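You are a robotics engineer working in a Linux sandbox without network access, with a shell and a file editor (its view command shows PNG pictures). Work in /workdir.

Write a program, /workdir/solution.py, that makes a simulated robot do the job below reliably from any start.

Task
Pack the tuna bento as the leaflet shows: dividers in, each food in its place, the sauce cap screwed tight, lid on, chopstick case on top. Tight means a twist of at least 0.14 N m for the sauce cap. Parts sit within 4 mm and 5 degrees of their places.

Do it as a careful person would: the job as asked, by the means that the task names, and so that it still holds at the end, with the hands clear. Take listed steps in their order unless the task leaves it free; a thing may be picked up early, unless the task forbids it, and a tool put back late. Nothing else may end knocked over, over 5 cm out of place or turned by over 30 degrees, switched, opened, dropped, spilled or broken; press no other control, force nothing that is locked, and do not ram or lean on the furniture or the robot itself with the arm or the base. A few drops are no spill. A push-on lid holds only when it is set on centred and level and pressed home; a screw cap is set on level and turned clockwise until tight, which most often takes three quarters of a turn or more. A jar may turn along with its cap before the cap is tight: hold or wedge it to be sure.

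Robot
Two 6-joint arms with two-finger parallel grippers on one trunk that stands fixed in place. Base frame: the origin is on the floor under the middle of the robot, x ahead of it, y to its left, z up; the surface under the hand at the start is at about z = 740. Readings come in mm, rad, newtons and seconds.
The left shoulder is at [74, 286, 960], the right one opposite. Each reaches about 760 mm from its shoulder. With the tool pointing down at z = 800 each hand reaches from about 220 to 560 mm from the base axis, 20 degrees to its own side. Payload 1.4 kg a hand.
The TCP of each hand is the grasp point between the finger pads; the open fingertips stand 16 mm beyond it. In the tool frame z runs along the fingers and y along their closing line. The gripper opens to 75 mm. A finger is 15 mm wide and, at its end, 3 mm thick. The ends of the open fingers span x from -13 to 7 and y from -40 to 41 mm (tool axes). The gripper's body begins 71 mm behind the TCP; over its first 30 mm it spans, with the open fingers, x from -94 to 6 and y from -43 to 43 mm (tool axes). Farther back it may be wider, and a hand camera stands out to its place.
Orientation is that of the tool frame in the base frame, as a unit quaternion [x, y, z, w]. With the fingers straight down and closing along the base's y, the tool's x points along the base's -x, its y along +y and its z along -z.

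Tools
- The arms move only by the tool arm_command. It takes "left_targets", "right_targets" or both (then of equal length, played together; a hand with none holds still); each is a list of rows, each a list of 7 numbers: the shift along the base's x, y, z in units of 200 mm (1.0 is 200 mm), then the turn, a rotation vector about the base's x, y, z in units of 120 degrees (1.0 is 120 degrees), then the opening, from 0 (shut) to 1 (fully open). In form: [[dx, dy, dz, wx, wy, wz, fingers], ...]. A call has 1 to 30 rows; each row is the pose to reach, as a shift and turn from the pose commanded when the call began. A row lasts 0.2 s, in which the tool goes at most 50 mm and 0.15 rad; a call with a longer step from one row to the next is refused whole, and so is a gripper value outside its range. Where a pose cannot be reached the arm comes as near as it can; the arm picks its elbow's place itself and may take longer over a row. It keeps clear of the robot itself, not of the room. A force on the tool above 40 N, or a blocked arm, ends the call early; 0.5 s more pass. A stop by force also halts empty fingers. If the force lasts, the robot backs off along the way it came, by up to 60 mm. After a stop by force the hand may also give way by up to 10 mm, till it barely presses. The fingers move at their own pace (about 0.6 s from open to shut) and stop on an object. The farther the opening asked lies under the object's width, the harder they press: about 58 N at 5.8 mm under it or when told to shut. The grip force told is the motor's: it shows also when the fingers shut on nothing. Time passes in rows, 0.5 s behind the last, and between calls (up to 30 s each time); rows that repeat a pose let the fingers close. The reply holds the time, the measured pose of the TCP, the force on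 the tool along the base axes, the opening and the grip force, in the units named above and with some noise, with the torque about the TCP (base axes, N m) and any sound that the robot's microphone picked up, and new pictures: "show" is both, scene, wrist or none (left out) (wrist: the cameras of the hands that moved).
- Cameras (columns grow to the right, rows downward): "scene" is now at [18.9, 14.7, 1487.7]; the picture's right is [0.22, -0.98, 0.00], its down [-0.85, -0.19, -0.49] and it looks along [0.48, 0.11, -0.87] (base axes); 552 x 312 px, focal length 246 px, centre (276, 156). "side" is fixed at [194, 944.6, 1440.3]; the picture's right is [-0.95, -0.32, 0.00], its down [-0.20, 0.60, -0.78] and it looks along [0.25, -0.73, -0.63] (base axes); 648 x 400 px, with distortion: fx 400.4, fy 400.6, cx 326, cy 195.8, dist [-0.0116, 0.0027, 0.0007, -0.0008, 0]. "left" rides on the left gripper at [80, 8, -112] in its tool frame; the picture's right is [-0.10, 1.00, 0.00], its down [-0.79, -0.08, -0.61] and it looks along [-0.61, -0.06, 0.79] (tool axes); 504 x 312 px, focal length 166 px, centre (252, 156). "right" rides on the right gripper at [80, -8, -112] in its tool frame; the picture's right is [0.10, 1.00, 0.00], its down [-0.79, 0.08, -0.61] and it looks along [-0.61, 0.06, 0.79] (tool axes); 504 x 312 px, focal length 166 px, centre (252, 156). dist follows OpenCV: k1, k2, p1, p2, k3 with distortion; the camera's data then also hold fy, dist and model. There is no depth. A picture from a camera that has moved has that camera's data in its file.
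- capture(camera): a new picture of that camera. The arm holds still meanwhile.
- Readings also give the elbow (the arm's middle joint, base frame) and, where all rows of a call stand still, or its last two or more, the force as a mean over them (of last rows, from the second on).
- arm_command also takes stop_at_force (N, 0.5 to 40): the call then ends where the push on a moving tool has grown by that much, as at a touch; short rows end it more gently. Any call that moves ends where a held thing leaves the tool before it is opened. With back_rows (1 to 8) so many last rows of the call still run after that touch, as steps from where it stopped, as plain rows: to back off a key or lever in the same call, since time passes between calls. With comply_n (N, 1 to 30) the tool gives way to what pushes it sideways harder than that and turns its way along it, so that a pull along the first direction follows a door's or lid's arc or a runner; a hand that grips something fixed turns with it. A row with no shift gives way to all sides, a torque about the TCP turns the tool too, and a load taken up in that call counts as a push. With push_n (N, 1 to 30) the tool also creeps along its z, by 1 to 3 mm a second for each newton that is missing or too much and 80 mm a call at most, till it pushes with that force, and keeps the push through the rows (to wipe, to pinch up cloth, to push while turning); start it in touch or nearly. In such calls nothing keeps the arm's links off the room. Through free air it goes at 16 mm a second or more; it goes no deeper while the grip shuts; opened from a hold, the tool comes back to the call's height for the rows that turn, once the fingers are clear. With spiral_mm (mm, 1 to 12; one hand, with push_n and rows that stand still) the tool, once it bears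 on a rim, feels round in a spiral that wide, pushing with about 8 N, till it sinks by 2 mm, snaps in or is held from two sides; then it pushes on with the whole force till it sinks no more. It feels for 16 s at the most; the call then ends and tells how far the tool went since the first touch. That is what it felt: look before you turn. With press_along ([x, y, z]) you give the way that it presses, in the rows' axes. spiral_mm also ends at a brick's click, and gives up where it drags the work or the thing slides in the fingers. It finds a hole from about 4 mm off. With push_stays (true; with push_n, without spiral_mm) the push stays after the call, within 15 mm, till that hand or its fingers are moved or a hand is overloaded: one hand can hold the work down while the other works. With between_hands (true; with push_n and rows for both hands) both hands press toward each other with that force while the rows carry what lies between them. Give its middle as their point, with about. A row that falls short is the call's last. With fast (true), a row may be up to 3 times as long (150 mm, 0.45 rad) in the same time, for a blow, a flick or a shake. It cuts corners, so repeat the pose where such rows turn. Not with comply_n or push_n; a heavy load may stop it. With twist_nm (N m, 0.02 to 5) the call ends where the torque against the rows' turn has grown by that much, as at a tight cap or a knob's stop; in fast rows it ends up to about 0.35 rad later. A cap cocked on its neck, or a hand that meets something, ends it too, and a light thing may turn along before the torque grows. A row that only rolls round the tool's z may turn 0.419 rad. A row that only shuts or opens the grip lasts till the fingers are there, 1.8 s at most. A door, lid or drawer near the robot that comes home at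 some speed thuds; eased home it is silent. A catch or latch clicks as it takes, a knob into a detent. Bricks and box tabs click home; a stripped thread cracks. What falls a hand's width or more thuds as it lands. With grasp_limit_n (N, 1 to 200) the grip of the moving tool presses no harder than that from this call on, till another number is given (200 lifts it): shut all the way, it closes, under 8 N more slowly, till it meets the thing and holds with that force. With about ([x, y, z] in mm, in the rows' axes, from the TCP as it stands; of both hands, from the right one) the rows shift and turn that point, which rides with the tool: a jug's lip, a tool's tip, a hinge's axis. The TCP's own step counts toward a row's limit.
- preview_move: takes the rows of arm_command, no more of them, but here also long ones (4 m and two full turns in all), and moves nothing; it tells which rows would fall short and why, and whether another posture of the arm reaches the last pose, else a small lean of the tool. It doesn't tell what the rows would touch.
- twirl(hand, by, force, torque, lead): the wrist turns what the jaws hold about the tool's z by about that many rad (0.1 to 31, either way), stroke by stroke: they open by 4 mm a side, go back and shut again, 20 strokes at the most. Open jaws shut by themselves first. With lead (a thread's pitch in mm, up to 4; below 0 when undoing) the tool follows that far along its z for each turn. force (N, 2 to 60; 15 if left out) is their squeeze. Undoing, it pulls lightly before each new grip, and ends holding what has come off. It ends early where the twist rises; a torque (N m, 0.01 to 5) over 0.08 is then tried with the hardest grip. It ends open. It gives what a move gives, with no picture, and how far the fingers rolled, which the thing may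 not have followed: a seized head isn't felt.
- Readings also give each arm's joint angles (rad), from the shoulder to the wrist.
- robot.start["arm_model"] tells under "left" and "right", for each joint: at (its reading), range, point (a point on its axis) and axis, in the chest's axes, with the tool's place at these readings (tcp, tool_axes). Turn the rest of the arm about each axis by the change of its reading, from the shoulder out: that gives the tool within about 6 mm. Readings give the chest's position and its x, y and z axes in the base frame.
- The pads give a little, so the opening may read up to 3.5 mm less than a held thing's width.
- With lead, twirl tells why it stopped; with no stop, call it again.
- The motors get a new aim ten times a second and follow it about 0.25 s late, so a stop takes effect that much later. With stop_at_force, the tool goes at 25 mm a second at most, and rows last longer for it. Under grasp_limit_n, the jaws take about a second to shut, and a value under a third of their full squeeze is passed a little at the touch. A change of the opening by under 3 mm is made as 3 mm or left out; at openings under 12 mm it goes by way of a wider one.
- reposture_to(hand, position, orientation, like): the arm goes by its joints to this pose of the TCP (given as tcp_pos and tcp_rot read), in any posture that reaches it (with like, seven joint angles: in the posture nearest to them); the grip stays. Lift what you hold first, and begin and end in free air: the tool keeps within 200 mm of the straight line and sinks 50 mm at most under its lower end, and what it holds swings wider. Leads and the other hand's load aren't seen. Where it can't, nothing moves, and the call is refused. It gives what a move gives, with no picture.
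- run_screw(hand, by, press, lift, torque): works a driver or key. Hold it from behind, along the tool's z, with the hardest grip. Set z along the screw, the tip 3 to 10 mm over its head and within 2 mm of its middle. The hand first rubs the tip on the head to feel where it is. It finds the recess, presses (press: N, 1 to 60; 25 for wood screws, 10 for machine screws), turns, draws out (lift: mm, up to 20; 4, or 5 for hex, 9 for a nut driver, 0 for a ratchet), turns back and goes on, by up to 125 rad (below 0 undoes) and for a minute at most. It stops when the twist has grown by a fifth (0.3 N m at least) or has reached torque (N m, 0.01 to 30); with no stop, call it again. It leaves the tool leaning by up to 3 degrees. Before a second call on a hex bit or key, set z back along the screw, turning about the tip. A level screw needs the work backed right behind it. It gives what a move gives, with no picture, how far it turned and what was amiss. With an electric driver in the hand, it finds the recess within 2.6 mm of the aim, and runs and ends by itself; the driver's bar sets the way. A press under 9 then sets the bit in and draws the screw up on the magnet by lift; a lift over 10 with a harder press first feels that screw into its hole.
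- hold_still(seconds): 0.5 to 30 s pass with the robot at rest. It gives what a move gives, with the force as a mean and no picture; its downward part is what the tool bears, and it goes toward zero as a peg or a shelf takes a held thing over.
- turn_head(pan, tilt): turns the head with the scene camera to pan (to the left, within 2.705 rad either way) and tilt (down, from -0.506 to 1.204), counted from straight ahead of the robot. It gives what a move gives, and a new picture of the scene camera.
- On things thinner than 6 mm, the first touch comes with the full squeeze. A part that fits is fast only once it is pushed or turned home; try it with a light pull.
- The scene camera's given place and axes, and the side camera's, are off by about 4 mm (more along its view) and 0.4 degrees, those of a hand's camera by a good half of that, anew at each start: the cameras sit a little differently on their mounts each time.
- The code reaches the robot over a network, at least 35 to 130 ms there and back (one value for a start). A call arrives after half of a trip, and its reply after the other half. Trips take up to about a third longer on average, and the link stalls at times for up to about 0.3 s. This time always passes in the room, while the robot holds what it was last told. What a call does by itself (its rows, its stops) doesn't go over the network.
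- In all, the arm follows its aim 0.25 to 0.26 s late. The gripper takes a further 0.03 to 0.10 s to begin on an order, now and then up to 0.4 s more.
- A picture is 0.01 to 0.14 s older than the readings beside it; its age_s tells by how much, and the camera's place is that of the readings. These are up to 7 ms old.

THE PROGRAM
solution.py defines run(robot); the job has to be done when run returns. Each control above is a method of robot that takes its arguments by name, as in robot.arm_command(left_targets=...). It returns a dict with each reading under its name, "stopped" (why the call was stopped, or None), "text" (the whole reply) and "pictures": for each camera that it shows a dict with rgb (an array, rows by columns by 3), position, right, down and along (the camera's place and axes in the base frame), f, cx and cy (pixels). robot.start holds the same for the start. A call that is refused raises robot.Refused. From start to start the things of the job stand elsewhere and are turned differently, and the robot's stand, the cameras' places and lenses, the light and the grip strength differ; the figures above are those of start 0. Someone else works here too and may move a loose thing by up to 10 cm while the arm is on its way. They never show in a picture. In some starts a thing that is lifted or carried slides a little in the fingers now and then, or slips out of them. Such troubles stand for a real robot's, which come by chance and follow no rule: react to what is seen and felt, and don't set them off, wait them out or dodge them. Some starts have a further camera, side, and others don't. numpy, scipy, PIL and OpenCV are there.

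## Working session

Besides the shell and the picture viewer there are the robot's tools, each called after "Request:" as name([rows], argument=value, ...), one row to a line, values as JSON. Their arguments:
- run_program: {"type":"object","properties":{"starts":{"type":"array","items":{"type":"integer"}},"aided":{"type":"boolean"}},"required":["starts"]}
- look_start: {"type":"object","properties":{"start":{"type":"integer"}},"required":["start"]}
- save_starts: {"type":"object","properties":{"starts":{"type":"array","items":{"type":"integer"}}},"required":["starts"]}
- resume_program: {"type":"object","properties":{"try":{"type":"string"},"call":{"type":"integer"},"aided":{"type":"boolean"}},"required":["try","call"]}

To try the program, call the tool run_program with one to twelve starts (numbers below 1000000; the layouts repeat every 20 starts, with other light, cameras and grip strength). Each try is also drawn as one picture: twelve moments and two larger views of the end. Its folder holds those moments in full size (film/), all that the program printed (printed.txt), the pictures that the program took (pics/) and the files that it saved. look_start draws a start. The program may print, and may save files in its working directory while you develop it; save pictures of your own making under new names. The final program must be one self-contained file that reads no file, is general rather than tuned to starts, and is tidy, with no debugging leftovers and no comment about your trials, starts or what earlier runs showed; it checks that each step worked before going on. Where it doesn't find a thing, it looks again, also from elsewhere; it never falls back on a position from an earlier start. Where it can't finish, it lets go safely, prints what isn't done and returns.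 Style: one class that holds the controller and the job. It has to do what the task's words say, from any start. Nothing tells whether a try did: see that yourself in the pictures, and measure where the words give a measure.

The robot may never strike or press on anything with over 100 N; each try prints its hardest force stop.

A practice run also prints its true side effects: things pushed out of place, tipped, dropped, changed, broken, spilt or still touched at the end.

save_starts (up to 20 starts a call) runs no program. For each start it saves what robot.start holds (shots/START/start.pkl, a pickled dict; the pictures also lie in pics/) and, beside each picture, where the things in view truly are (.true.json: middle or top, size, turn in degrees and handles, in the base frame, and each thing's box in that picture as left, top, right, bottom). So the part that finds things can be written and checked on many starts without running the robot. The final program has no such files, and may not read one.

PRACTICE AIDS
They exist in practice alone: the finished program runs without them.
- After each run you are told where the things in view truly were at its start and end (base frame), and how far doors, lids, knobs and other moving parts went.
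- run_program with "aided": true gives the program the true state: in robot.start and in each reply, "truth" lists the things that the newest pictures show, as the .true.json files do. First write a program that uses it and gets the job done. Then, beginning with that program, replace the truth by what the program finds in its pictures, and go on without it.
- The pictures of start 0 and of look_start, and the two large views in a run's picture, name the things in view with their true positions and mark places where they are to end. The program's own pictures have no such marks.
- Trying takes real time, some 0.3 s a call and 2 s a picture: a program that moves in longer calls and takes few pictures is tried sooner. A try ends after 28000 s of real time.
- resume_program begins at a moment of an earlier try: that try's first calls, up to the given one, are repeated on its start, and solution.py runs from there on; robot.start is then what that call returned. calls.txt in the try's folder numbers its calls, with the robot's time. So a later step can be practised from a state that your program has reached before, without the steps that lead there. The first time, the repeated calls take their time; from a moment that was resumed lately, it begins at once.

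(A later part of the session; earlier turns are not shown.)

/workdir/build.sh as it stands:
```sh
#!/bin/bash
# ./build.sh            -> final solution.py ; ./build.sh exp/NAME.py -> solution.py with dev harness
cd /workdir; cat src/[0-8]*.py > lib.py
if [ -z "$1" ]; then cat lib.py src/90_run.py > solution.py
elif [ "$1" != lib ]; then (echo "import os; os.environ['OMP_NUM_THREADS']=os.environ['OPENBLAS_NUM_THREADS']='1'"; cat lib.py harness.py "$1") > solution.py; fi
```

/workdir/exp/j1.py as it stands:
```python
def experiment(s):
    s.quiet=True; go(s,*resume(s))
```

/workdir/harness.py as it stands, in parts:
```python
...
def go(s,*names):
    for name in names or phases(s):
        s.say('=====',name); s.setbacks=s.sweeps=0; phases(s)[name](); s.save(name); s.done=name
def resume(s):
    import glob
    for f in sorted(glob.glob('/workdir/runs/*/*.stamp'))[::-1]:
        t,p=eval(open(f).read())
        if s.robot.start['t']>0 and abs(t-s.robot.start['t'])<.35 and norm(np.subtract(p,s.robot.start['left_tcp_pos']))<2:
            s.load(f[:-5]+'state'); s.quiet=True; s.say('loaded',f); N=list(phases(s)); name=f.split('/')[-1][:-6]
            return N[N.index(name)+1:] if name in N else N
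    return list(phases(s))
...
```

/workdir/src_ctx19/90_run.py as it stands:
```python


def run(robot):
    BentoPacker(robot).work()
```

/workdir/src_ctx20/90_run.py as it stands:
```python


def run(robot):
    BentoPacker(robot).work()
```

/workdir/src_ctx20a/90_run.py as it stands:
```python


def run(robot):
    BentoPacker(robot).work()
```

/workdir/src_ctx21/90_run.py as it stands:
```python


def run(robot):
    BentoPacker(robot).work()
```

```bash
cd /workdir && grep -n "state saved" runs/081_start795/log.txt | cut -c1-120; sed -n 136,160p harness.py; ./build.sh exp/j1.py && python -m py_compile solution.py && awk 'length>120' lib.py | head
```

```text
3:[59] t=139 state saved survey
49:[162] t=402 state saved box
72:[281] t=554 state saved dividers
74:[283] t=559 state saved fan
97:[468] t=847 state saved tuna
126:[646] t=1108 state saved omelette
def resume(s):
    import glob
    for f in sorted(glob.glob('/workdir/runs/*/*.stamp'))[::-1]:
        t,p=eval(open(f).read())
        if s.robot.start['t']>0 and abs(t-s.robot.start['t'])<.35 and norm(np.subtract(p,s.robot.start['left_tcp_pos']))<2:
            s.load(f[:-5]+'state'); s.quiet=True; s.say('loaded',f); N=list(phases(s)); name=f.split('/')[-1][:-6]
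            return N[N.index(name)+1:] if name in N else N
    return list(phases(s))
def run(robot):
    import contextlib
    s=Dev(robot); s.done=''; err=''
    with open('log.txt','w',buffering=1) as f, contextlib.redirect_stdout(sys.stdout if MOCK else f):
        try: experiment(s)
        except Exception: print(traceback.format_exc()); err=traceback.format_exc().splitlines()[-1]
    s.say('done',s.done,err,'real',round(time.time()-s.t0),'cpu',round(time.process_time()))
```

```bash
cd /workdir && cat > exp/j2.py <<'EOF'
def experiment(s):
    s.quiet=True; go(s,resume(s)[0])
EOF
./build.sh exp/j2.py && python -m py_compile solution.py
```

```text
(no output)
```

Request:
resume_program(try="081_start795", call=646, aided=true)

```text
start 795: the program ran to its end; ended at 1534 s after 289 calls; force stops 0; side effects: none; picture: runs/082_start795/film.png
truly, at the start (base frame, mm): bento box middle [570.0, 170.0, 777.0], turned -90.0 degrees; long divider middle [443.0, 170.0, 767.0], turned -90.0 degrees; bento lid middle [532.0, 579.0, 761.0], turned -32.0 degrees; short divider middle [405.0, 170.0, 767.0], turned -90.0 degrees; short divider middle [367.0, 170.0, 767.0], turned -90.0 degrees; rice ball middle [710.0, 12.0, 754.0], turned -135.0 degrees; omelette slice middle [593.0, -149.0, 761.0], turned -170.0 degrees; cucumber roll middle [649.0, -283.0, 757.0], turned -47.0 degrees; rice ball middle [648.0, -96.0, 764.0], turned -79.0 degrees; omelette slice middle [646.0, -177.0, 761.0], turned -81.0 degrees; cucumber roll middle [370.0, -213.0, 762.0], turned -108.0 degrees; seared tuna slice middle [452.0, -145.0, 758.0], turned 156.0 degrees; seared tuna slice middle [530.0, -115.0, 758.0], turned -90.0 degrees; seared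 tuna slice middle [555.0, -233.0, 758.0], turned -143.0 degrees; bean cup middle [368.0, -38.0, 763.0], turned -59.0 degrees; ginger cup middle [495.0, -288.0, 757.0], turned 17.0 degrees
truly, at the end (base frame, mm): bento box middle [485.0, 449.0, 777.0], turned -60.0 degrees; long divider middle [485.0, 449.0, 777.0], turned -60.0 degrees; bento lid middle [455.0, 723.0, 751.0], turned 1.0 degrees; short divider middle [465.0, 483.0, 777.0], turned 30.0 degrees; short divider middle [505.0, 414.0, 777.0], turned 30.0 degrees; rice ball middle [471.0, 555.0, 774.0], turned -60.0 degrees; omelette slice middle [553.0, 416.0, 771.0], turned 121.0 degrees; cucumber roll middle [645.0, -342.0, 752.0], turned -51.0 degrees; rice ball middle [488.0, 525.0, 774.0], turned 120.0 degrees; omelette slice middle [569.0, 385.0, 771.0], turned 120.0 degrees; cucumber roll middle [370.0, -213.0, 762.0], turned -108.0 degrees; seared tuna slice middle [510.0, 491.0, 768.0], turned -60.0 degrees; seared tuna slice middle [534.0, 449.0, 768.0], turned -59.0 degrees; seared tuna slice middle [522.0, 469.0, 768.0], turned 120.0 degrees; bean cup middle [368.0, -38.0, 763.0], turned -59.0 degrees; ginger cup middle [495.0, -288.0, 757.0], turned 16.0 degrees
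[289] t=1534 done rice  real 366 cpu 20
```

```bash
cd /workdir && cut -c1-230 runs/082_start795/log.txt | head -50; ./build.sh && python -m py_compile solution.py && tail -5 solution.py && wc -l solution.py
```

```text
[0] t=1108 loaded /workdir/runs/081_start795/omelette.stamp
[0] t=1108 ===== rice
[0] t=1108 PICK rice ball left [706.   18.6 755. ] tilt 0 tool tilt 50 askew 9 open 51/31 cost 6.5/9.3 -> [431.9 -20.4 767.7] yaw 130 tilt 10
[40] t=1160  GAUGE rice ball 35.2 31.0 [0]
[40] t=1160  grasp miss [ 1.5 -1.1 -4.   1.7  1.9 -0.3] width 34.5 force 2.7
[54] t=1187  see rice ball  FAILED 0.23 0.23
[54] t=1187  look for rice ball [439.2 169.6 764.5] 30 from 50 0.58 tilt 0
[54] t=1187 PICK rice ball left [440.  170.3 764.6] tilt 0 tool tilt 0 askew 0 open 51/31 cost 0.1/2.1 -> [431.9 -20.4 764.5] yaw 150 tilt 0
[61] t=1199  GAUGE rice ball 31.0 31.0 [0]
[61] t=1199  grasp miss [-0.9  1.1 -2.   0.2  0.4  0.1] width 29.9 force 4.4
[73] t=1215 PICK rice ball left [443.3 171.8 764.5] tilt 0 tool tilt 0 askew 0 open 68/48 cost 0.2/1.6 -> [462.8 561.2 774.4] yaw 121 tilt 0
[80] t=1228  grasp miss [ 0.8  0.6 -1.6  0.8  0.6 -0. ] width 45.2 force 6.4
[141] t=1295  release [ 0.9  2.3 -1.5 -0.4  0.4 -0.1] width 45.2 true [ 0. -2.  1.] yaw 0 tilt 0
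[145] t=1301 SITS rice ball [ 0.1 -2.3  0. ] yaw -0.7 tilt 0.0  true [ 0. -2.  0.] yaw 0 tilt 0
[145] t=1301 PICK rice ball right [646.2 -89.5 764.4] tilt 0 tool tilt 45 askew 0 open 51/31 cost 1.6/3.5 -> [431.9 -20.4 764.5] yaw 90 tilt 0
[160] t=1324  grasp miss [-0.5 -0.3 -2.2 -0.3  0.1  0.1] width 29.9 force 4.2
[169] t=1339 PICK rice ball left [431.  -19.9 764.5] tilt 0 tool tilt 8 askew 0 open 68/48 cost 0.9/1.9 -> [481.  530.9 774.4] yaw -59 tilt 0
placing the rice ball: the fingers do not get round the rice ball
[185] t=1364 setback 1
[192] t=1385  see rice ball  FAILED 0.53 0.35
[192] t=1385  look for rice ball [433.4 -20.4 764.5] 30 from 186 0.52 tilt 0
[196] t=1393  look for bean cup [364.6 -35.6 762.7] 30 from 192 0.67 tilt 0
[201] t=1410  look for pot [380.   28.  764.6] 30 from 196 0.48 tilt 0
[201] t=1410 PICK rice ball right [432.1 -21.4 764.8] tilt 0 tool tilt 0 askew 0 open 51/31 cost 0.1/2.2 -> [431.9 -20.4 764.5] yaw 50 tilt 0
[209] t=1428  GAUGE rice ball 31.3 31.0 [0]
[209] t=1428  grasp miss [ 0.3 -1.4  1.3  0.2  0.3 -0.1] width 29.3 force 8.1
[217] t=1440 PICK rice ball left [433.6 -20.4 764.5] tilt 0 tool tilt 0 askew 0 open 68/48 cost 0.8/1.9 -> [480.9 531.  774.4] yaw -59 tilt 0
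[258] t=1493  grasp miss [-0.9  1.3 -5.6  0.2  0.2  0. ] width 44.9 force 21.6
[281] t=1524  release [-0.5 -0.2  1.5  0.   0.1  0.2] width 44.9 true [-2. -1.  1.] yaw 1 tilt 0
[285] t=1529 SITS rice ball [-1.3 -2.5  0. ] yaw 1.3 tilt 0.0  true [-1. -2.  0.] yaw 0 tilt 0
[287] t=1531 SITS tuna [1.3 0.3 0. ] yaw -0.4 tilt 0.0  true [ 1. -0.  0.] yaw 0 tilt 0
[289] t=1534 SITS rice ball [ 0.5 -1.7  0. ] yaw 0.1 tilt 0.0  true [ 0. -2.  0.] yaw 0 tilt 0
[289] t=1534 state saved rice
        self.clear_hands()


def run(robot):
    BentoPacker(robot).work()
2795 solution.py
```

Request:
run_program(starts=[802,807,808,809,810,813,816,817,815,819,818,800])

```text
start 802: the program ran to its end; ended at 2110 s after 1264 calls; force stops 0; side effects: none; picture: runs/083_start802/film.png
truly, at the start (base frame, mm): bento box middle [511.0, 63.0, 775.0], turned 166.0 degrees; long divider middle [343.0, 20.0, 767.0], turned -90.0 degrees; bento lid middle [440.0, 440.0, 761.0], turned 128.0 degrees; short divider middle [305.0, 20.0, 767.0], turned -90.0 degrees; short divider middle [267.0, 20.0, 767.0], turned -90.0 degrees; rice ball middle [586.0, -246.0, 754.0], turned -179.0 degrees; omelette slice middle [506.0, -267.0, 761.0], turned -69.0 degrees; cucumber roll middle [288.0, -438.0, 756.0], turned 46.0 degrees; rice ball middle [502.0, -103.0, 764.0], turned -106.0 degrees; omelette slice middle [540.0, -323.0, 761.0], turned -22.0 degrees; cucumber roll middle [419.0, -438.0, 756.0], turned -163.0 degrees; seared tuna slice middle [252.0, -195.0, 758.0], turned 42.0 degrees; seared tuna slice middle [388.0, -266.0, 758.0], turned 99.0 degrees; seared tuna slice middle [415.0, -386.0, 758.0], turned 88.0 degrees; bean cup middle [275.0, -375.0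, 763.0], turned -39.0 degrees; ginger cup middle [352.0, -336.0, 763.0], turned -116.0 degrees
truly, at the end (base frame, mm): bento box middle [456.0, 302.0, 777.0], turned -90.0 degrees; long divider middle [457.0, 302.0, 777.0], turned 90.0 degrees; bento lid middle [457.0, 301.0, 810.0], turned -90.0 degrees; short divider middle [456.0, 262.0, 777.0], turned 0.0 degrees; short divider middle [457.0, 343.0, 777.0], turned -1.0 degrees; rice ball middle [499.0, 363.0, 774.0], turned 90.0 degrees; omelette slice middle [499.0, 240.0, 771.0], turned -90.0 degrees; cucumber roll middle [414.0, 399.0, 772.0], turned 77.0 degrees; rice ball middle [498.0, 398.0, 774.0], turned 90.0 degrees; omelette slice middle [497.0, 204.0, 771.0], turned 90.0 degrees; cucumber roll middle [415.0, 366.0, 772.0], turned 107.0 degrees; seared tuna slice middle [497.0, 325.0, 768.0], turned -91.0 degrees; seared tuna slice middle [498.0, 277.0, 768.0], turned -90.0 degrees; seared tuna slice middle [498.0, 302.0, 768.0], turned 90.0 degrees; bean cup middle [415.0, 323.0, 773.0], turned 50.0 degrees; ginger cup middle [414.0, 286.0, 773.0], turned -100.0 degrees
The bento is packed.

start 807: the program ran to its end; ended at 2094 s after 1312 calls; force stops 0; side effects: none; picture: runs/083_start807/film.png
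truly, at the start (base frame, mm): bento box middle [541.0, 205.0, 777.0], turned 71.0 degrees; long divider middle [386.0, 221.0, 767.0], turned -89.0 degrees; bento lid middle [442.0, 655.0, 761.0], turned -97.0 degrees; short divider middle [348.0, 221.0, 767.0], turned -89.0 degrees; short divider middle [310.0, 220.0, 767.0], turned -89.0 degrees; rice ball middle [538.0, -6.0, 764.0], turned 19.0 degrees; omelette slice middle [490.0, -179.0, 761.0], turned -167.0 degrees; cucumber roll middle [328.0, -101.0, 762.0], turned 112.0 degrees; rice ball middle [644.0, 12.0, 755.0], turned -162.0 degrees; omelette slice middle [440.0, -184.0, 761.0], turned 24.0 degrees; cucumber roll middle [294.0, -26.0, 762.0], turned 102.0 degrees; seared tuna slice middle [401.0, -62.0, 758.0], turned -88.0 degrees; seared tuna slice middle [469.0, -58.0, 758.0], turned -69.0 degrees; seared tuna slice middle [478.0, -122.0, 758.0], turned -89.0 degrees; bean cup middle [596.0, -231.0, 758.0], turned -122.0 degrees; ginger cup middle [373.0, -214.0, 763.0], turned 157.0 degrees
truly, at the end (base frame, mm): bento box middle [499.0, 269.0, 777.0], turned 91.0 degrees; long divider middle [500.0, 269.0, 777.0], turned -89.0 degrees; bento lid middle [500.0, 268.0, 810.0], turned 91.0 degrees; short divider middle [499.0, 309.0, 777.0], turned 1.0 degrees; short divider middle [500.0, 229.0, 777.0], turned 1.0 degrees; rice ball middle [458.0, 170.0, 774.0], turned 91.0 degrees; omelette slice middle [453.0, 366.0, 771.0], turned -89.0 degrees; cucumber roll middle [544.0, 209.0, 772.0], turned 8.0 degrees; rice ball middle [458.0, 207.0, 774.0], turned 91.0 degrees; omelette slice middle [455.0, 333.0, 771.0], turned 92.0 degrees; cucumber roll middle [543.0, 174.0, 772.0], turned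 -42.0 degrees; seared tuna slice middle [457.0, 245.0, 768.0], turned -89.0 degrees; seared tuna slice middle [456.0, 291.0, 768.0], turned 91.0 degrees; seared tuna slice middle [459.0, 269.0, 768.0], turned 91.0 degrees; bean cup middle [544.0, 252.0, 773.0], turned -33.0 degrees; ginger cup middle [543.0, 289.0, 773.0], turned 172.0 degrees
placing the omelette: the omelette does not get down to its place
The bento is packed.

start 808: the program ran to its end; ended at 2218 s after 1337 calls; force stops 0; side effects: none; picture: runs/083_start808/film.png
truly, at the start (base frame, mm): bento box middle [614.0, 114.0, 775.0], turned -171.0 degrees; long divider middle [443.0, 120.0, 767.0], turned -90.0 degrees; bento lid middle [503.0, 538.0, 761.0], turned 150.0 degrees; short divider middle [405.0, 120.0, 767.0], turned -90.0 degrees; short divider middle [367.0, 120.0, 767.0], turned -90.0 degrees; rice ball middle [701.0, -94.0, 754.0], turned 81.0 degrees; omelette slice middle [610.0, -205.0, 761.0], turned -90.0 degrees; cucumber roll middle [356.0, -77.0, 762.0], turned -100.0 degrees; rice ball middle [704.0, -297.0, 754.0], turned 11.0 degrees; omelette slice middle [579.0, -286.0, 761.0], turned 30.0 degrees; cucumber roll middle [380.0, -11.0, 762.0], turned -110.0 degrees; seared tuna slice middle [444.0, -332.0, 754.0], turned 123.0 degrees; seared tuna slice middle [550.0, -157.0, 758.0], turned 51.0 degrees; seared tuna slice middle [526.0, -294.0, 758.0], turned 21.0 degrees; bean cup middle [532.0, -59.0, 763.0], turned -96.0 degrees; ginger cup middle [321.0, 9.0, 757.0], turned -8.0 degrees
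truly, at the end (base frame, mm): bento box middle [488.0, 419.0, 777.0], turned -76.0 degrees; long divider middle [489.0, 419.0, 777.0], turned -76.0 degrees; bento lid middle [489.0, 418.0, 810.0], turned -76.0 degrees; short divider middle [480.0, 458.0, 777.0], turned 14.0 degrees; short divider middle [498.0, 379.0, 777.0], turned 14.0 degrees; rice ball middle [508.0, 523.0, 774.0], turned -77.0 degrees; omelette slice middle [544.0, 368.0, 771.0], turned -76.0 degrees; cucumber roll middle [433.0, 468.0, 772.0], turned -78.0 degrees; rice ball middle [516.0, 488.0, 774.0], turned 104.0 degrees; omelette slice middle [554.0, 334.0, 771.0], turned 103.0 degrees; cucumber roll middle [424.0, 502.0, 772.0], turned -126.0 degrees; seared tuna slice middle [535.0, 407.0, 768.0], turned 103.0 degrees; seared tuna slice middle [524.0, 452.0, 768.0], turned 104.0 degrees; seared tuna slice middle [531.0, 429.0, 768.0], turned -76.0 degrees; bean cup middle [443.0, 427.0, 773.0], turned -66.0 degrees; ginger cup middle [450.0, 390.0, 773.0], turned 179.0 degrees
placing the tuna: the tuna does not get down to its place
placing the omelette: the omelette is not where it was
The bento is packed.

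start 809: the program ran to its end; ended at 2275 s after 1389 calls; force stops 0; side effects: none; picture: runs/083_start809/film.png
truly, at the start (base frame, mm): bento box middle [594.0, 48.0, 777.0], turned 93.0 degrees; long divider middle [443.0, 20.0, 767.0], turned -90.0 degrees; bento lid middle [535.0, 408.0, 761.0], turned 70.0 degrees; short divider middle [405.0, 20.0, 767.0], turned -90.0 degrees; short divider middle [367.0, 20.0, 767.0], turned -90.0 degrees; rice ball middle [703.0, -304.0, 754.0], turned 133.0 degrees; omelette slice middle [610.0, -305.0, 761.0], turned -90.0 degrees; cucumber roll middle [367.0, -351.0, 762.0], turned -24.0 degrees; rice ball middle [558.0, -446.0, 755.0], turned -78.0 degrees; omelette slice middle [610.0, -365.0, 761.0], turned -90.0 degrees; cucumber roll middle [363.0, -148.0, 762.0], turned -31.0 degrees; seared tuna slice middle [439.0, -235.0, 758.0], turned 55.0 degrees; seared tuna slice middle [595.0, -262.0, 758.0], turned -70.0 degrees; seared tuna slice middle [531.0, -348.0, 758.0], turned -28.0 degrees; bean cup middle [657.0, -435.0, 758.0], turned 76.0 degrees; ginger cup middle [364.0, -214.0, 763.0], turned 103.0 degrees
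truly, at the end (base frame, mm): bento box middle [496.0, 304.0, 777.0], turned 91.0 degrees; long divider middle [496.0, 304.0, 777.0], turned -89.0 degrees; bento lid middle [495.0, 305.0, 810.0], turned 91.0 degrees; short divider middle [496.0, 344.0, 777.0], turned 1.0 degrees; short divider middle [497.0, 263.0, 777.0], turned 0.0 degrees; rice ball middle [454.0, 241.0, 774.0], turned 90.0 degrees; omelette slice middle [453.0, 367.0, 771.0], turned 91.0 degrees; cucumber roll middle [538.0, 242.0, 772.0], turned -172.0 degrees; rice ball middle [452.0, 207.0, 774.0], turned -89.0 degrees; omelette slice middle [451.0, 401.0, 771.0], turned 91.0 degrees; cucumber roll middle [541.0, 208.0, 772.0], turned -2.0 degrees; seared tuna slice middle [453.0, 281.0, 768.0], turned -89.0 degrees; seared tuna slice middle [452.0, 327.0, 768.0], turned -89.0 degrees; seared tuna slice middle [452.0, 305.0, 768.0], turned -89.0 degrees; bean cup middle [539.0, 285.0, 773.0], turned 5.0 degrees; ginger cup middle [538.0, 323.0, 773.0], turned 86.0 degrees
placing the rice ball: the rice ball is not where it was
The bento is packed.

start 810: the program ran to its end; ended at 7056 s after 2672 calls; force stops 0; side effects: bento tuna2 broken; picture: runs/083_start810/film.png
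truly, at the start (base frame, mm): bento box middle [625.0, 52.0, 777.0], turned -91.0 degrees; long divider middle [498.0, 53.0, 767.0], turned -91.0 degrees; bento lid middle [534.0, 442.0, 761.0], turned 82.0 degrees; short divider middle [460.0, 53.0, 767.0], turned -91.0 degrees; short divider middle [422.0, 54.0, 767.0], turned -91.0 degrees; rice ball middle [643.0, -121.0, 764.0], turned 156.0 degrees; omelette slice middle [560.0, -352.0, 761.0], turned 30.0 degrees; cucumber roll middle [383.0, -68.0, 758.0], turned -99.0 degrees; rice ball middle [738.0, -346.0, 754.0], turned 3.0 degrees; omelette slice middle [625.0, -345.0, 761.0], turned 129.0 degrees; cucumber roll middle [480.0, -173.0, 762.0], turned -135.0 degrees; seared tuna slice middle [579.0, -129.0, 758.0], turned -114.0 degrees; seared tuna slice middle [553.0, -285.0, 758.0], turned 39.0 degrees; seared tuna slice middle [653.0, -281.0, 758.0], turned 8.0 degrees; bean cup middle [443.0, -258.0, 763.0], turned -95.0 degrees; ginger cup middle [392.0, -255.0, 763.0], turned 175.0 degrees
truly, at the end (base frame, mm): bento box middle [771.0, 177.0, 773.0], turned -109.0 degrees; long divider middle [771.0, 178.0, 772.0], turned 71.0 degrees; bento lid middle [476.0, 636.0, 751.0], turned 89.0 degrees; short divider middle [785.0, 216.0, 771.0], turned -19.0 degrees; short divider middle [758.0, 140.0, 773.0], turned -19.0 degrees; rice ball middle [843.0, 255.0, 766.0], turned -109.0 degrees; omelette slice middle [788.0, 103.0, 766.0], turned 70.0 degrees; cucumber roll middle [762.0, 283.0, 767.0], turned 150.0 degrees; rice ball middle [832.0, 221.0, 767.0], turned 72.0 degrees; omelette slice middle [778.0, 72.0, 767.0], turned 70.0 degrees; cucumber roll middle [750.0, 251.0, 768.0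], turned 176.0 degrees; seared tuna slice middle [818.0, 188.0, 761.0], turned 70.0 degrees; seared tuna slice middle [802.0, 141.0, 762.0], turned 71.0 degrees; seared tuna slice middle [811.0, 163.0, 762.0], turned 70.0 degrees; bean cup middle [737.0, 210.0, 770.0], turned 171.0 degrees; ginger cup middle [723.0, 176.0, 771.0], turned 168.0 degrees
moving the box: the lid slipped out of the fingers
placing the tuna: the tuna slipped out of the fingers
placing the tuna: the tuna slipped out of the fingers
sealing the pot: the pot does not hang on the cap
sealing the pot: the pot is not to be found
sealing the pot: the pot is not to be found
sealing the pot: the pot is not to be found
sealing the pot: the pot is not to be found
sealing the pot: the pot is not to be found
sealing the pot: the pot is not to be found
sealing the pot: the pot is not to be found
sealing the pot: the pot is not to be found
sealing the pot: the pot is not to be found
sealing the pot: the pot is not to be found
sealing the pot: the pot is not to be found
sealing the pot: the pot is not to be found
sealing the pot: the pot is not to be found
sealing the pot: the pot is not to be found
sealing the pot: the pot is not to be found
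sealing the pot: the pot is not to be found
sealing the pot: the pot is not to be found
sealing the pot: the pot is not to be found
sealing the pot: the pot is not to be found
sealing the pot: the pot is not to be found
sealing the pot: the pot is not to be found
sealing the pot: the pot is not to be found
sealing the pot: the pot is not to be found
sealing the pot: the pot is not to be found
sealing the pot: the pot is not to be found
sealing the pot: the pot is not to be found
Giving up: sealing the pot did not succeed. Not done: screwing the cap tight; checking the filling; pressing the lid on; laying the chopstick case on top.

start 813: the program ran to its end; ended at 2030 s after 1206 calls; force stops 0; side effects: none; picture: runs/083_start813/film.png
truly, at the start (base frame, mm): bento box middle [506.0, 69.0, 775.0], turned -13.0 degrees; long divider middle [343.0, 20.0, 767.0], turned -90.0 degrees; bento lid middle [418.0, 441.0, 761.0], turned -178.0 degrees; short divider middle [305.0, 20.0, 767.0], turned -90.0 degrees; short divider middle [267.0, 20.0, 767.0], turned -90.0 degrees; rice ball middle [596.0, -368.0, 755.0], turned 5.0 degrees; omelette slice middle [486.0, -332.0, 761.0], turned 89.0 degrees; cucumber roll middle [440.0, -143.0, 762.0], turned -164.0 degrees; rice ball middle [602.0, -179.0, 754.0], turned -78.0 degrees; omelette slice middle [517.0, -395.0, 761.0], turned -95.0 degrees; cucumber roll middle [357.0, -343.0, 762.0], turned 163.0 degrees; seared tuna slice middle [369.0, -142.0, 758.0], turned 101.0 degrees; seared tuna slice middle [430.0, -265.0, 758.0], turned -90.0 degrees; seared tuna slice middle [430.0, -325.0, 758.0], turned -90.0 degrees; bean cup middle [287.0, -280.0, 763.0], turned 65.0 degrees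; ginger cup middle [427.0, -433.0, 758.0], turned 48.0 degrees
truly, at the end (base frame, mm): bento box middle [465.0, 273.0, 777.0], turned 90.0 degrees; long divider middle [465.0, 272.0, 777.0], turned 90.0 degrees; bento lid middle [464.0, 274.0, 810.0], turned -90.0 degrees; short divider middle [466.0, 231.0, 777.0], turned 0.0 degrees; short divider middle [465.0, 312.0, 777.0], turned 1.0 degrees; rice ball middle [423.0, 211.0, 774.0], turned -89.0 degrees; omelette slice middle [422.0, 336.0, 771.0], turned -90.0 degrees; cucumber roll middle [509.0, 175.0, 772.0], turned 153.0 degrees; rice ball middle [423.0, 175.0, 774.0], turned 90.0 degrees; omelette slice middle [422.0, 371.0, 771.0], turned -89.0 degrees; cucumber roll middle [507.0, 208.0, 772.0], turned 0.0 degrees; seared tuna slice middle [423.0, 250.0, 768.0], turned 90.0 degrees; seared tuna slice middle [423.0, 296.0, 768.0], turned 90.0 degrees; seared tuna slice middle [420.0, 273.0, 768.0], turned 90.0 degrees; bean cup middle [508.0, 254.0, 773.0], turned -103.0 degrees; ginger cup middle [508.0, 291.0, 773.0], turned 33.0 degrees
The bento is packed.

start 816: the program ran to its end; ended at 2290 s after 1272 calls; force stops 1, the hardest at 40 N; side effects: none; picture: runs/083_start816/film.png
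truly, at the start (base frame, mm): bento box middle [520.0, 48.0, 777.0], turned -112.0 degrees; long divider middle [343.0, 20.0, 767.0], turned -90.0 degrees; bento lid middle [396.0, 412.0, 761.0], turned -96.0 degrees; short divider middle [305.0, 20.0, 767.0], turned -90.0 degrees; short divider middle [267.0, 20.0, 767.0], turned -90.0 degrees; rice ball middle [562.0, -166.0, 764.0], turned -125.0 degrees; omelette slice middle [480.0, -277.0, 761.0], turned 84.0 degrees; cucumber roll middle [442.0, -201.0, 762.0], turned -15.0 degrees; rice ball middle [589.0, -358.0, 760.0], turned -62.0 degrees; omelette slice middle [510.0, -365.0, 761.0], turned -90.0 degrees; cucumber roll middle [258.0, -274.0, 762.0], turned -25.0 degrees; seared tuna slice middle [228.0, -378.0, 751.0], turned -179.0 degrees; seared tuna slice middle [421.0, -321.0, 758.0], turned -69.0 degrees; seared tuna slice middle [405.0, -375.0, 758.0], turned -65.0 degrees; bean cup middle [225.0, -215.0, 758.0], turned 17.0 degrees; ginger cup middle [346.0, -155.0, 763.0], turned 117.0 degrees
truly, at the end (base frame, mm): bento box middle [457.0, 289.0, 777.0], turned -90.0 degrees; long divider middle [457.0, 288.0, 777.0], turned -90.0 degrees; bento lid middle [457.0, 288.0, 810.0], turned 90.0 degrees; short divider middle [457.0, 328.0, 777.0], turned 0.0 degrees; short divider middle [457.0, 248.0, 777.0], turned 0.0 degrees; rice ball middle [501.0, 385.0, 774.0], turned -90.0 degrees; omelette slice middle [499.0, 226.0, 771.0], turned 90.0 degrees; cucumber roll middle [413.0, 350.0, 772.0], turned -1.0 degrees; rice ball middle [499.0, 351.0, 774.0], turned 90.0 degrees; omelette slice middle [500.0, 191.0, 771.0], turned 90.0 degrees; cucumber roll middle [414.0, 386.0, 772.0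], turned -60.0 degrees; seared tuna slice middle [499.0, 312.0, 768.0], turned -90.0 degrees; seared tuna slice middle [499.0, 263.0, 768.0], turned -90.0 degrees; seared tuna slice middle [499.0, 287.0, 768.0], turned 90.0 degrees; bean cup middle [415.0, 307.0, 773.0], turned 0.0 degrees; ginger cup middle [413.0, 269.0, 773.0], turned 131.0 degrees
The bento is packed.

start 817: the program ran to its end; ended at 2275 s after 1369 calls; force stops 0; side effects: none; picture: runs/083_start817/film.png
truly, at the start (base frame, mm): bento box middle [566.0, 81.0, 777.0], turned -90.0 degrees; long divider middle [439.0, 81.0, 767.0], turned -90.0 degrees; bento lid middle [506.0, 452.0, 761.0], turned 178.0 degrees; short divider middle [401.0, 81.0, 767.0], turned -90.0 degrees; short divider middle [363.0, 81.0, 767.0], turned -90.0 degrees; rice ball middle [689.0, -221.0, 759.0], turned -92.0 degrees; omelette slice middle [551.0, -248.0, 761.0], turned -99.0 degrees; cucumber roll middle [337.0, -143.0, 762.0], turned 6.0 degrees; rice ball middle [700.0, -76.0, 754.0], turned 15.0 degrees; omelette slice middle [628.0, -291.0, 761.0], turned 112.0 degrees; cucumber roll middle [369.0, -334.0, 762.0], turned 0.0 degrees; seared tuna slice middle [342.0, -36.0, 758.0], turned 52.0 degrees; seared tuna slice middle [621.0, -227.0, 758.0], turned -69.0 degrees; seared tuna slice middle [532.0, -301.0, 758.0], turned 39.0 degrees; bean cup middle [470.0, -160.0, 763.0], turned 10.0 degrees; ginger cup middle [540.0, -358.0, 763.0], turned 2.0 degrees
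truly, at the end (base frame, mm): bento box middle [467.0, 364.0, 777.0], turned -75.0 degrees; long divider middle [467.0, 364.0, 777.0], turned -75.0 degrees; bento lid middle [468.0, 363.0, 810.0], turned -75.0 degrees; short divider middle [457.0, 404.0, 777.0], turned 15.0 degrees; short divider middle [477.0, 325.0, 777.0], turned 15.0 degrees; rice ball middle [492.0, 435.0, 774.0], turned 105.0 degrees; omelette slice middle [524.0, 312.0, 771.0], turned -75.0 degrees; cucumber roll middle [401.0, 447.0, 772.0], turned 103.0 degrees; rice ball middle [483.0, 470.0, 774.0], turned -75.0 degrees; omelette slice middle [533.0, 280.0, 771.0], turned -75.0 degrees; cucumber roll middle [409.0, 413.0, 772.0], turned 31.0 degrees; seared tuna slice middle [502.0, 398.0, 768.0], turned -75.0 degrees; seared tuna slice middle [508.0, 377.0, 768.0], turned -75.0 degrees; seared tuna slice middle [515.0, 352.0, 768.0], turned -75.0 degrees; bean cup middle [421.0, 371.0, 773.0], turned 101.0 degrees; ginger cup middle [430.0, 335.0, 773.0], turned -73.0 degrees
The bento is packed.

start 815: the program ran to its end; ended at 2675 s after 1664 calls; force stops 0; side effects: none; picture: runs/083_start815/film.png
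truly, at the start (base frame, mm): bento box middle [570.0, 170.0, 777.0], turned -90.0 degrees; long divider middle [443.0, 170.0, 767.0], turned -90.0 degrees; bento lid middle [532.0, 579.0, 761.0], turned -32.0 degrees; short divider middle [405.0, 170.0, 767.0], turned -90.0 degrees; short divider middle [367.0, 170.0, 767.0], turned -90.0 degrees; rice ball middle [710.0, 12.0, 754.0], turned -135.0 degrees; omelette slice middle [593.0, -149.0, 761.0], turned -170.0 degrees; cucumber roll middle [649.0, -283.0, 757.0], turned -47.0 degrees; rice ball middle [648.0, -96.0, 764.0], turned -79.0 degrees; omelette slice middle [646.0, -177.0, 761.0], turned -81.0 degrees; cucumber roll middle [370.0, -213.0, 762.0], turned -108.0 degrees; seared tuna slice middle [452.0, -145.0, 758.0], turned 156.0 degrees; seared tuna slice middle [530.0, -115.0, 758.0], turned -90.0 degrees; seared tuna slice middle [555.0, -233.0, 758.0], turned -143.0 degrees; bean cup middle [368.0, -38.0, 763.0], turned -59.0 degrees; ginger cup middle [495.0, -288.0, 757.0], turned 17.0 degrees
truly, at the end (base frame, mm): bento box middle [486.0, 448.0, 777.0], turned -60.0 degrees; long divider middle [486.0, 448.0, 777.0], turned -60.0 degrees; bento lid middle [485.0, 448.0, 810.0], turned -60.0 degrees; short divider middle [466.0, 482.0, 777.0], turned 30.0 degrees; short divider middle [506.0, 413.0, 777.0], turned 30.0 degrees; rice ball middle [474.0, 555.0, 774.0], turned -60.0 degrees; omelette slice middle [555.0, 414.0, 771.0], turned 119.0 degrees; cucumber roll middle [418.0, 483.0, 772.0], turned 105.0 degrees; rice ball middle [493.0, 523.0, 774.0], turned 120.0 degrees; omelette slice middle [572.0, 384.0, 771.0], turned 119.0 degrees; cucumber roll middle [400.0, 511.0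, 772.0], turned -137.0 degrees; seared tuna slice middle [511.0, 490.0, 768.0], turned -60.0 degrees; seared tuna slice middle [536.0, 447.0, 768.0], turned -60.0 degrees; seared tuna slice middle [523.0, 470.0, 768.0], turned 120.0 degrees; bean cup middle [439.0, 443.0, 773.0], turned -74.0 degrees; ginger cup middle [458.0, 410.0, 773.0], turned -29.0 degrees
moving the box: the fingers did not close on the case as they should
moving the box: the fingers do not get round the case
moving the box: the fingers do not get round the case
moving the box: the fingers do not get round the case
moving the box: the fingers did not close on the case as they should
moving the box: the fingers do not get round the case
moving the box: the fingers do not get round the case
moving the box: the fingers do not get round the case
moving the box: the box is not where it was
placing the case: the fingers do not get round the case
The bento is packed.

start 819: the program ran to its end; ended at 2163 s after 1361 calls; force stops 0; side effects: none; picture: runs/083_start819/film.png
truly, at the start (base frame, mm): bento box middle [530.0, 31.0, 777.0], turned -103.0 degrees; long divider middle [393.0, 20.0, 767.0], turned -90.0 degrees; bento lid middle [517.0, 400.0, 761.0], turned -47.0 degrees; short divider middle [355.0, 20.0, 767.0], turned -90.0 degrees; short divider middle [317.0, 20.0, 767.0], turned -90.0 degrees; rice ball middle [627.0, -202.0, 763.0], turned 118.0 degrees; omelette slice middle [534.0, -299.0, 761.0], turned -84.0 degrees; cucumber roll middle [327.0, -154.0, 762.0], turned -73.0 degrees; rice ball middle [512.0, -448.0, 755.0], turned -71.0 degrees; omelette slice middle [560.0, -365.0, 761.0], turned -90.0 degrees; cucumber roll middle [446.0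, -152.0, 762.0], turned 128.0 degrees; seared tuna slice middle [480.0, -205.0, 758.0], turned -90.0 degrees; seared tuna slice middle [444.0, -260.0, 758.0], turned 95.0 degrees; seared tuna slice middle [450.0, -347.0, 758.0], turned 157.0 degrees; bean cup middle [400.0, -305.0, 763.0], turned -90.0 degrees; ginger cup middle [400.0, -370.0, 763.0], turned -90.0 degrees
truly, at the end (base frame, mm): bento box middle [494.0, 320.0, 777.0], turned -91.0 degrees; long divider middle [495.0, 320.0, 777.0], turned -91.0 degrees; bento lid middle [495.0, 319.0, 810.0], turned 89.0 degrees; short divider middle [495.0, 361.0, 777.0], turned -1.0 degrees; short divider middle [494.0, 279.0, 777.0], turned -1.0 degrees; rice ball middle [538.0, 417.0, 774.0], turned 89.0 degrees; omelette slice middle [536.0, 254.0, 771.0], turned -91.0 degrees; cucumber roll middle [453.0, 417.0, 772.0], turned 16.0 degrees; rice ball middle [538.0, 382.0, 774.0], turned -91.0 degrees; omelette slice middle [534.0, 222.0, 771.0], turned 89.0 degrees; cucumber roll middle [453.0, 383.0, 772.0], turned -61.0 degrees; seared tuna slice middle [537.0, 343.0, 768.0], turned -91.0 degrees; seared tuna slice middle [537.0, 295.0, 768.0], turned 89.0 degrees; seared tuna slice middle [537.0, 318.0, 768.0], turned -91.0 degrees; bean cup middle [453.0, 339.0, 773.0], turned 74.0 degrees; ginger cup middle [452.0, 302.0, 773.0], turned -122.0 degrees
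placing the roll: the roll slipped out of the fingers
The bento is packed.

start 818: the program ran to its end; ended at 2164 s after 1408 calls; force stops 0; side effects: none; picture: runs/083_start818/film.png
truly, at the start (base frame, mm): bento box middle [520.0, 170.0, 777.0], turned -90.0 degrees; long divider middle [393.0, 170.0, 767.0], turned -90.0 degrees; bento lid middle [409.0, 579.0, 761.0], turned 156.0 degrees; short divider middle [355.0, 170.0, 767.0], turned -90.0 degrees; short divider middle [317.0, 170.0, 767.0], turned -90.0 degrees; rice ball middle [573.0, 2.0, 764.0], turned -81.0 degrees; omelette slice middle [546.0, -183.0, 761.0], turned -102.0 degrees; cucumber roll middle [272.0, -12.0, 756.0], turned 95.0 degrees; rice ball middle [655.0, -200.0, 754.0], turned -99.0 degrees; omelette slice middle [553.0, -252.0, 761.0], turned -62.0 degrees; cucumber roll middle [339.0, -28.0, 762.0], turned -96.0 degrees; seared tuna slice middle [306.0, -221.0, 758.0], turned -98.0 degrees; seared tuna slice middle [481.0, -244.0, 758.0], turned -53.0 degrees; seared tuna slice middle [480.0, -175.0, 758.0], turned -90.0 degrees; bean cup middle [389.0, -222.0, 763.0], turned -98.0 degrees; ginger cup middle [484.0, -82.0, 763.0], turned 134.0 degrees
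truly, at the end (base frame, mm): bento box middle [513.0, 303.0, 777.0], turned -90.0 degrees; long divider middle [513.0, 303.0, 777.0], turned -90.0 degrees; bento lid middle [513.0, 302.0, 810.0], turned -90.0 degrees; short divider middle [513.0, 343.0, 777.0], turned -1.0 degrees; short divider middle [513.0, 262.0, 777.0], turned 0.0 degrees; rice ball middle [558.0, 400.0, 774.0], turned -90.0 degrees; omelette slice middle [555.0, 239.0, 771.0], turned -90.0 degrees; cucumber roll middle [470.0, 401.0, 772.0], turned 92.0 degrees; rice ball middle [556.0, 364.0, 774.0], turned 90.0 degrees; omelette slice middle [555.0, 205.0, 771.0], turned -90.0 degrees; cucumber roll middle [471.0, 365.0, 772.0], turned -81.0 degrees; seared tuna slice middle [556.0, 325.0, 768.0], turned 89.0 degrees; seared tuna slice middle [555.0, 301.0, 768.0], turned -91.0 degrees; seared tuna slice middle [554.0, 277.0, 768.0], turned -90.0 degrees; bean cup middle [471.0, 322.0, 773.0], turned -67.0 degrees; ginger cup middle [469.0, 284.0, 773.0], turned 90.0 degrees
placing the roll: the roll has to be taken another way
The bento is packed.

start 800: the program ran to its end; ended at 2327 s after 1393 calls; force stops 0; side effects: none; picture: runs/083_start800/film.png
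truly, at the start (base frame, mm): bento box middle [547.0, 22.0, 775.0], turned -180.0 degrees; long divider middle [393.0, 70.0, 767.0], turned -90.0 degrees; bento lid middle [427.0, 489.0, 761.0], turned -2.0 degrees; short divider middle [355.0, 70.0, 767.0], turned -90.0 degrees; short divider middle [317.0, 70.0, 767.0], turned -90.0 degrees; rice ball middle [645.0, -111.0, 754.0], turned 19.0 degrees; omelette slice middle [560.0, -255.0, 761.0], turned -90.0 degrees; cucumber roll middle [280.0, -327.0, 758.0], turned -169.0 degrees; rice ball middle [650.0, -187.0, 755.0], turned 32.0 degrees; omelette slice middle [502.0, -339.0, 761.0], turned 98.0 degrees; cucumber roll middle [364.0, -145.0, 762.0], turned 75.0 degrees; seared tuna slice middle [410.0, -252.0, 758.0], turned -47.0 degrees; seared tuna slice middle [480.0, -215.0, 758.0], turned -90.0 degrees; seared tuna slice middle [560.0, -315.0, 758.0], turned -20.0 degrees; bean cup middle [575.0, -388.0, 757.0], turned -12.0 degrees; ginger cup middle [327.0, -72.0, 763.0], turned -1.0 degrees
truly, at the end (base frame, mm): bento box middle [506.0, 264.0, 777.0], turned -91.0 degrees; long divider middle [507.0, 264.0, 777.0], turned -91.0 degrees; bento lid middle [507.0, 263.0, 810.0], turned 89.0 degrees; short divider middle [508.0, 305.0, 777.0], turned -1.0 degrees; short divider middle [506.0, 223.0, 777.0], turned -1.0 degrees; rice ball middle [550.0, 360.0, 774.0], turned -91.0 degrees; omelette slice middle [548.0, 201.0, 771.0], turned 89.0 degrees; cucumber roll middle [466.0, 327.0, 772.0], turned -163.0 degrees; rice ball middle [551.0, 324.0, 774.0], turned -91.0 degrees; omelette slice middle [548.0, 167.0, 771.0], turned 89.0 degrees; cucumber roll middle [465.0, 363.0, 772.0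], turned 149.0 degrees; seared tuna slice middle [549.0, 289.0, 768.0], turned 89.0 degrees; seared tuna slice middle [547.0, 239.0, 768.0], turned -91.0 degrees; seared tuna slice middle [548.0, 265.0, 768.0], turned 89.0 degrees; bean cup middle [464.0, 283.0, 773.0], turned -29.0 degrees; ginger cup middle [463.0, 246.0, 773.0], turned 6.0 degrees
placing the tuna: the tuna is not where it was
placing the rice ball: the rice ball slipped out of the fingers
The bento is packed.
```

```bash
cd /workdir && cp solution.py final_ctx22.py && cat tmp/chk.py && head -2 tmp/r073.txt && ls runs/083_start810 && ls runs/083_start810/pics | wc -l && cat tmp/last.py && cat tmp/sheet.py
```

```text
"""chk.py FILE : offsets from the end reports (start, then x y yaw of box, long, lid, short, short, rice, omelette, roll, rice, omelette, roll, tuna x3, bean, ginger)"""
import sys,numpy as np
K='box long lid short short rice egg roll rice egg roll tuna tuna tuna bean ginger'.split()
P=dict(long=[(0,0)],lid=[(0,0)],short=[(-40,0),(40,0)],rice=[(-99,43),(-63,43)],egg=[(64,43),(98,43)],roll=[(-99,-43),(-63,-43)],tuna=[(-24.5,43),(0,43),(24.5,43)],bean=[(-18.75,-43)],ginger=[(18.75,-43)])
for l in open(sys.argv[1]):
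    n,*v=l.split(); v=np.array(v,float).reshape(16,3); a=np.radians(v[0,2]); R=np.array([[np.cos(a),np.sin(a)],[-np.sin(a),np.cos(a)]]); out=[]
    for k,t in zip(K[1:],v[1:]):
        p=R@(t[:2]-v[0,:2]); d=min((p-q for q in P[k]),key=np.linalg.norm); yaw=(t[2]-v[0,2]+45)%90-45 if k not in('roll','bean','ginger') else 0
        out.append((np.linalg.norm(d),abs(yaw),k,d.round(1)))
    o=sorted(out,key=lambda o:-o[0]); print(n,'worst',*['%s %.1f %s'%(x[2],x[0],x[3]) for x in o[:2]],'| yaw %.0f'%max(x[1] for x in out))
756 455 290 -90 455 290 -90 456 289 90 455 330 0 455 249 0 497 387 -90 499 225 90 413 352 -105 497 352 90 497 192 91 411 386 -56 498 314 90 498 266 90 498 289 90 413 309 -115 412 272 86
767 498 266 91 499 267 -89 499 267 91 499 307 1 500 226 1 457 168 90 452 363 -90 542 204 140 456 203 90 452 329 91 543 169 -47 456 243 -89 455 291 91 457 267 -90 542 247 144 542 285 128
calls.txt
film
film.png
pics
printed.txt
solution.py
1954
"""last.py RUN : the last left-hand picture of each try"""
import sys,glob,cv2,numpy as np
ims=[]
for d in sorted(glob.glob(f'/workdir/runs/{sys.argv[1]}_*')):
    f=max(glob.glob(d+'/pics/*_left.png'),key=lambda f:int(f.split('/')[-1].split('_')[0]))
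    im=cv2.resize(cv2.imread(f)[:230,110:410],None,fx=1.33,fy=1.33,interpolation=cv2.INTER_CUBIC); cv2.putText(im,d.split('start')[-1],(3,16),0,.6,(0,255,255),2); ims.append(im)
while len(ims)%4: ims.append(ims[0]*0)
cv2.imwrite('/workdir/tmp/a.png',np.vstack([np.hstack(ims[j:j+4]) for j in range(0,len(ims),4)]))
"""sheet.py RUN_S FROM TO [cam] [step] : pictures with these numbers"""
import sys,glob,cv2,numpy as np,json
d='/workdir/runs/'+sys.argv[1].replace('_','_start'); a,b=int(sys.argv[2]),int(sys.argv[3]); cam=(sys.argv[4:] or ['left'])[0]; st=int((sys.argv[5:] or [1])[0])
F={int(f.split('/')[-1].split('_')[0]):f for f in glob.glob(d+f'/pics/*{cam}.png')}
ims=[]
for k in sorted(F):
    if a<=k<=b:
        j=json.load(open(F[k][:-3]+'json')); p=j.get('camera',j)['position']
        im=cv2.resize(cv2.imread(F[k])[:260,70:440],(320,225),interpolation=cv2.INTER_AREA); cv2.putText(im,f'{k} {np.round(p).astype(int)}',(3,14),0,.5,(0,255,255),1); ims.append(im)
ims=ims[::st]
while len(ims)%5: ims.append(ims[0]*0)
cv2.imwrite('/workdir/tmp/a.png',np.vstack([np.hstack(ims[j:j+5]) for j in range(0,len(ims),5)]))
```

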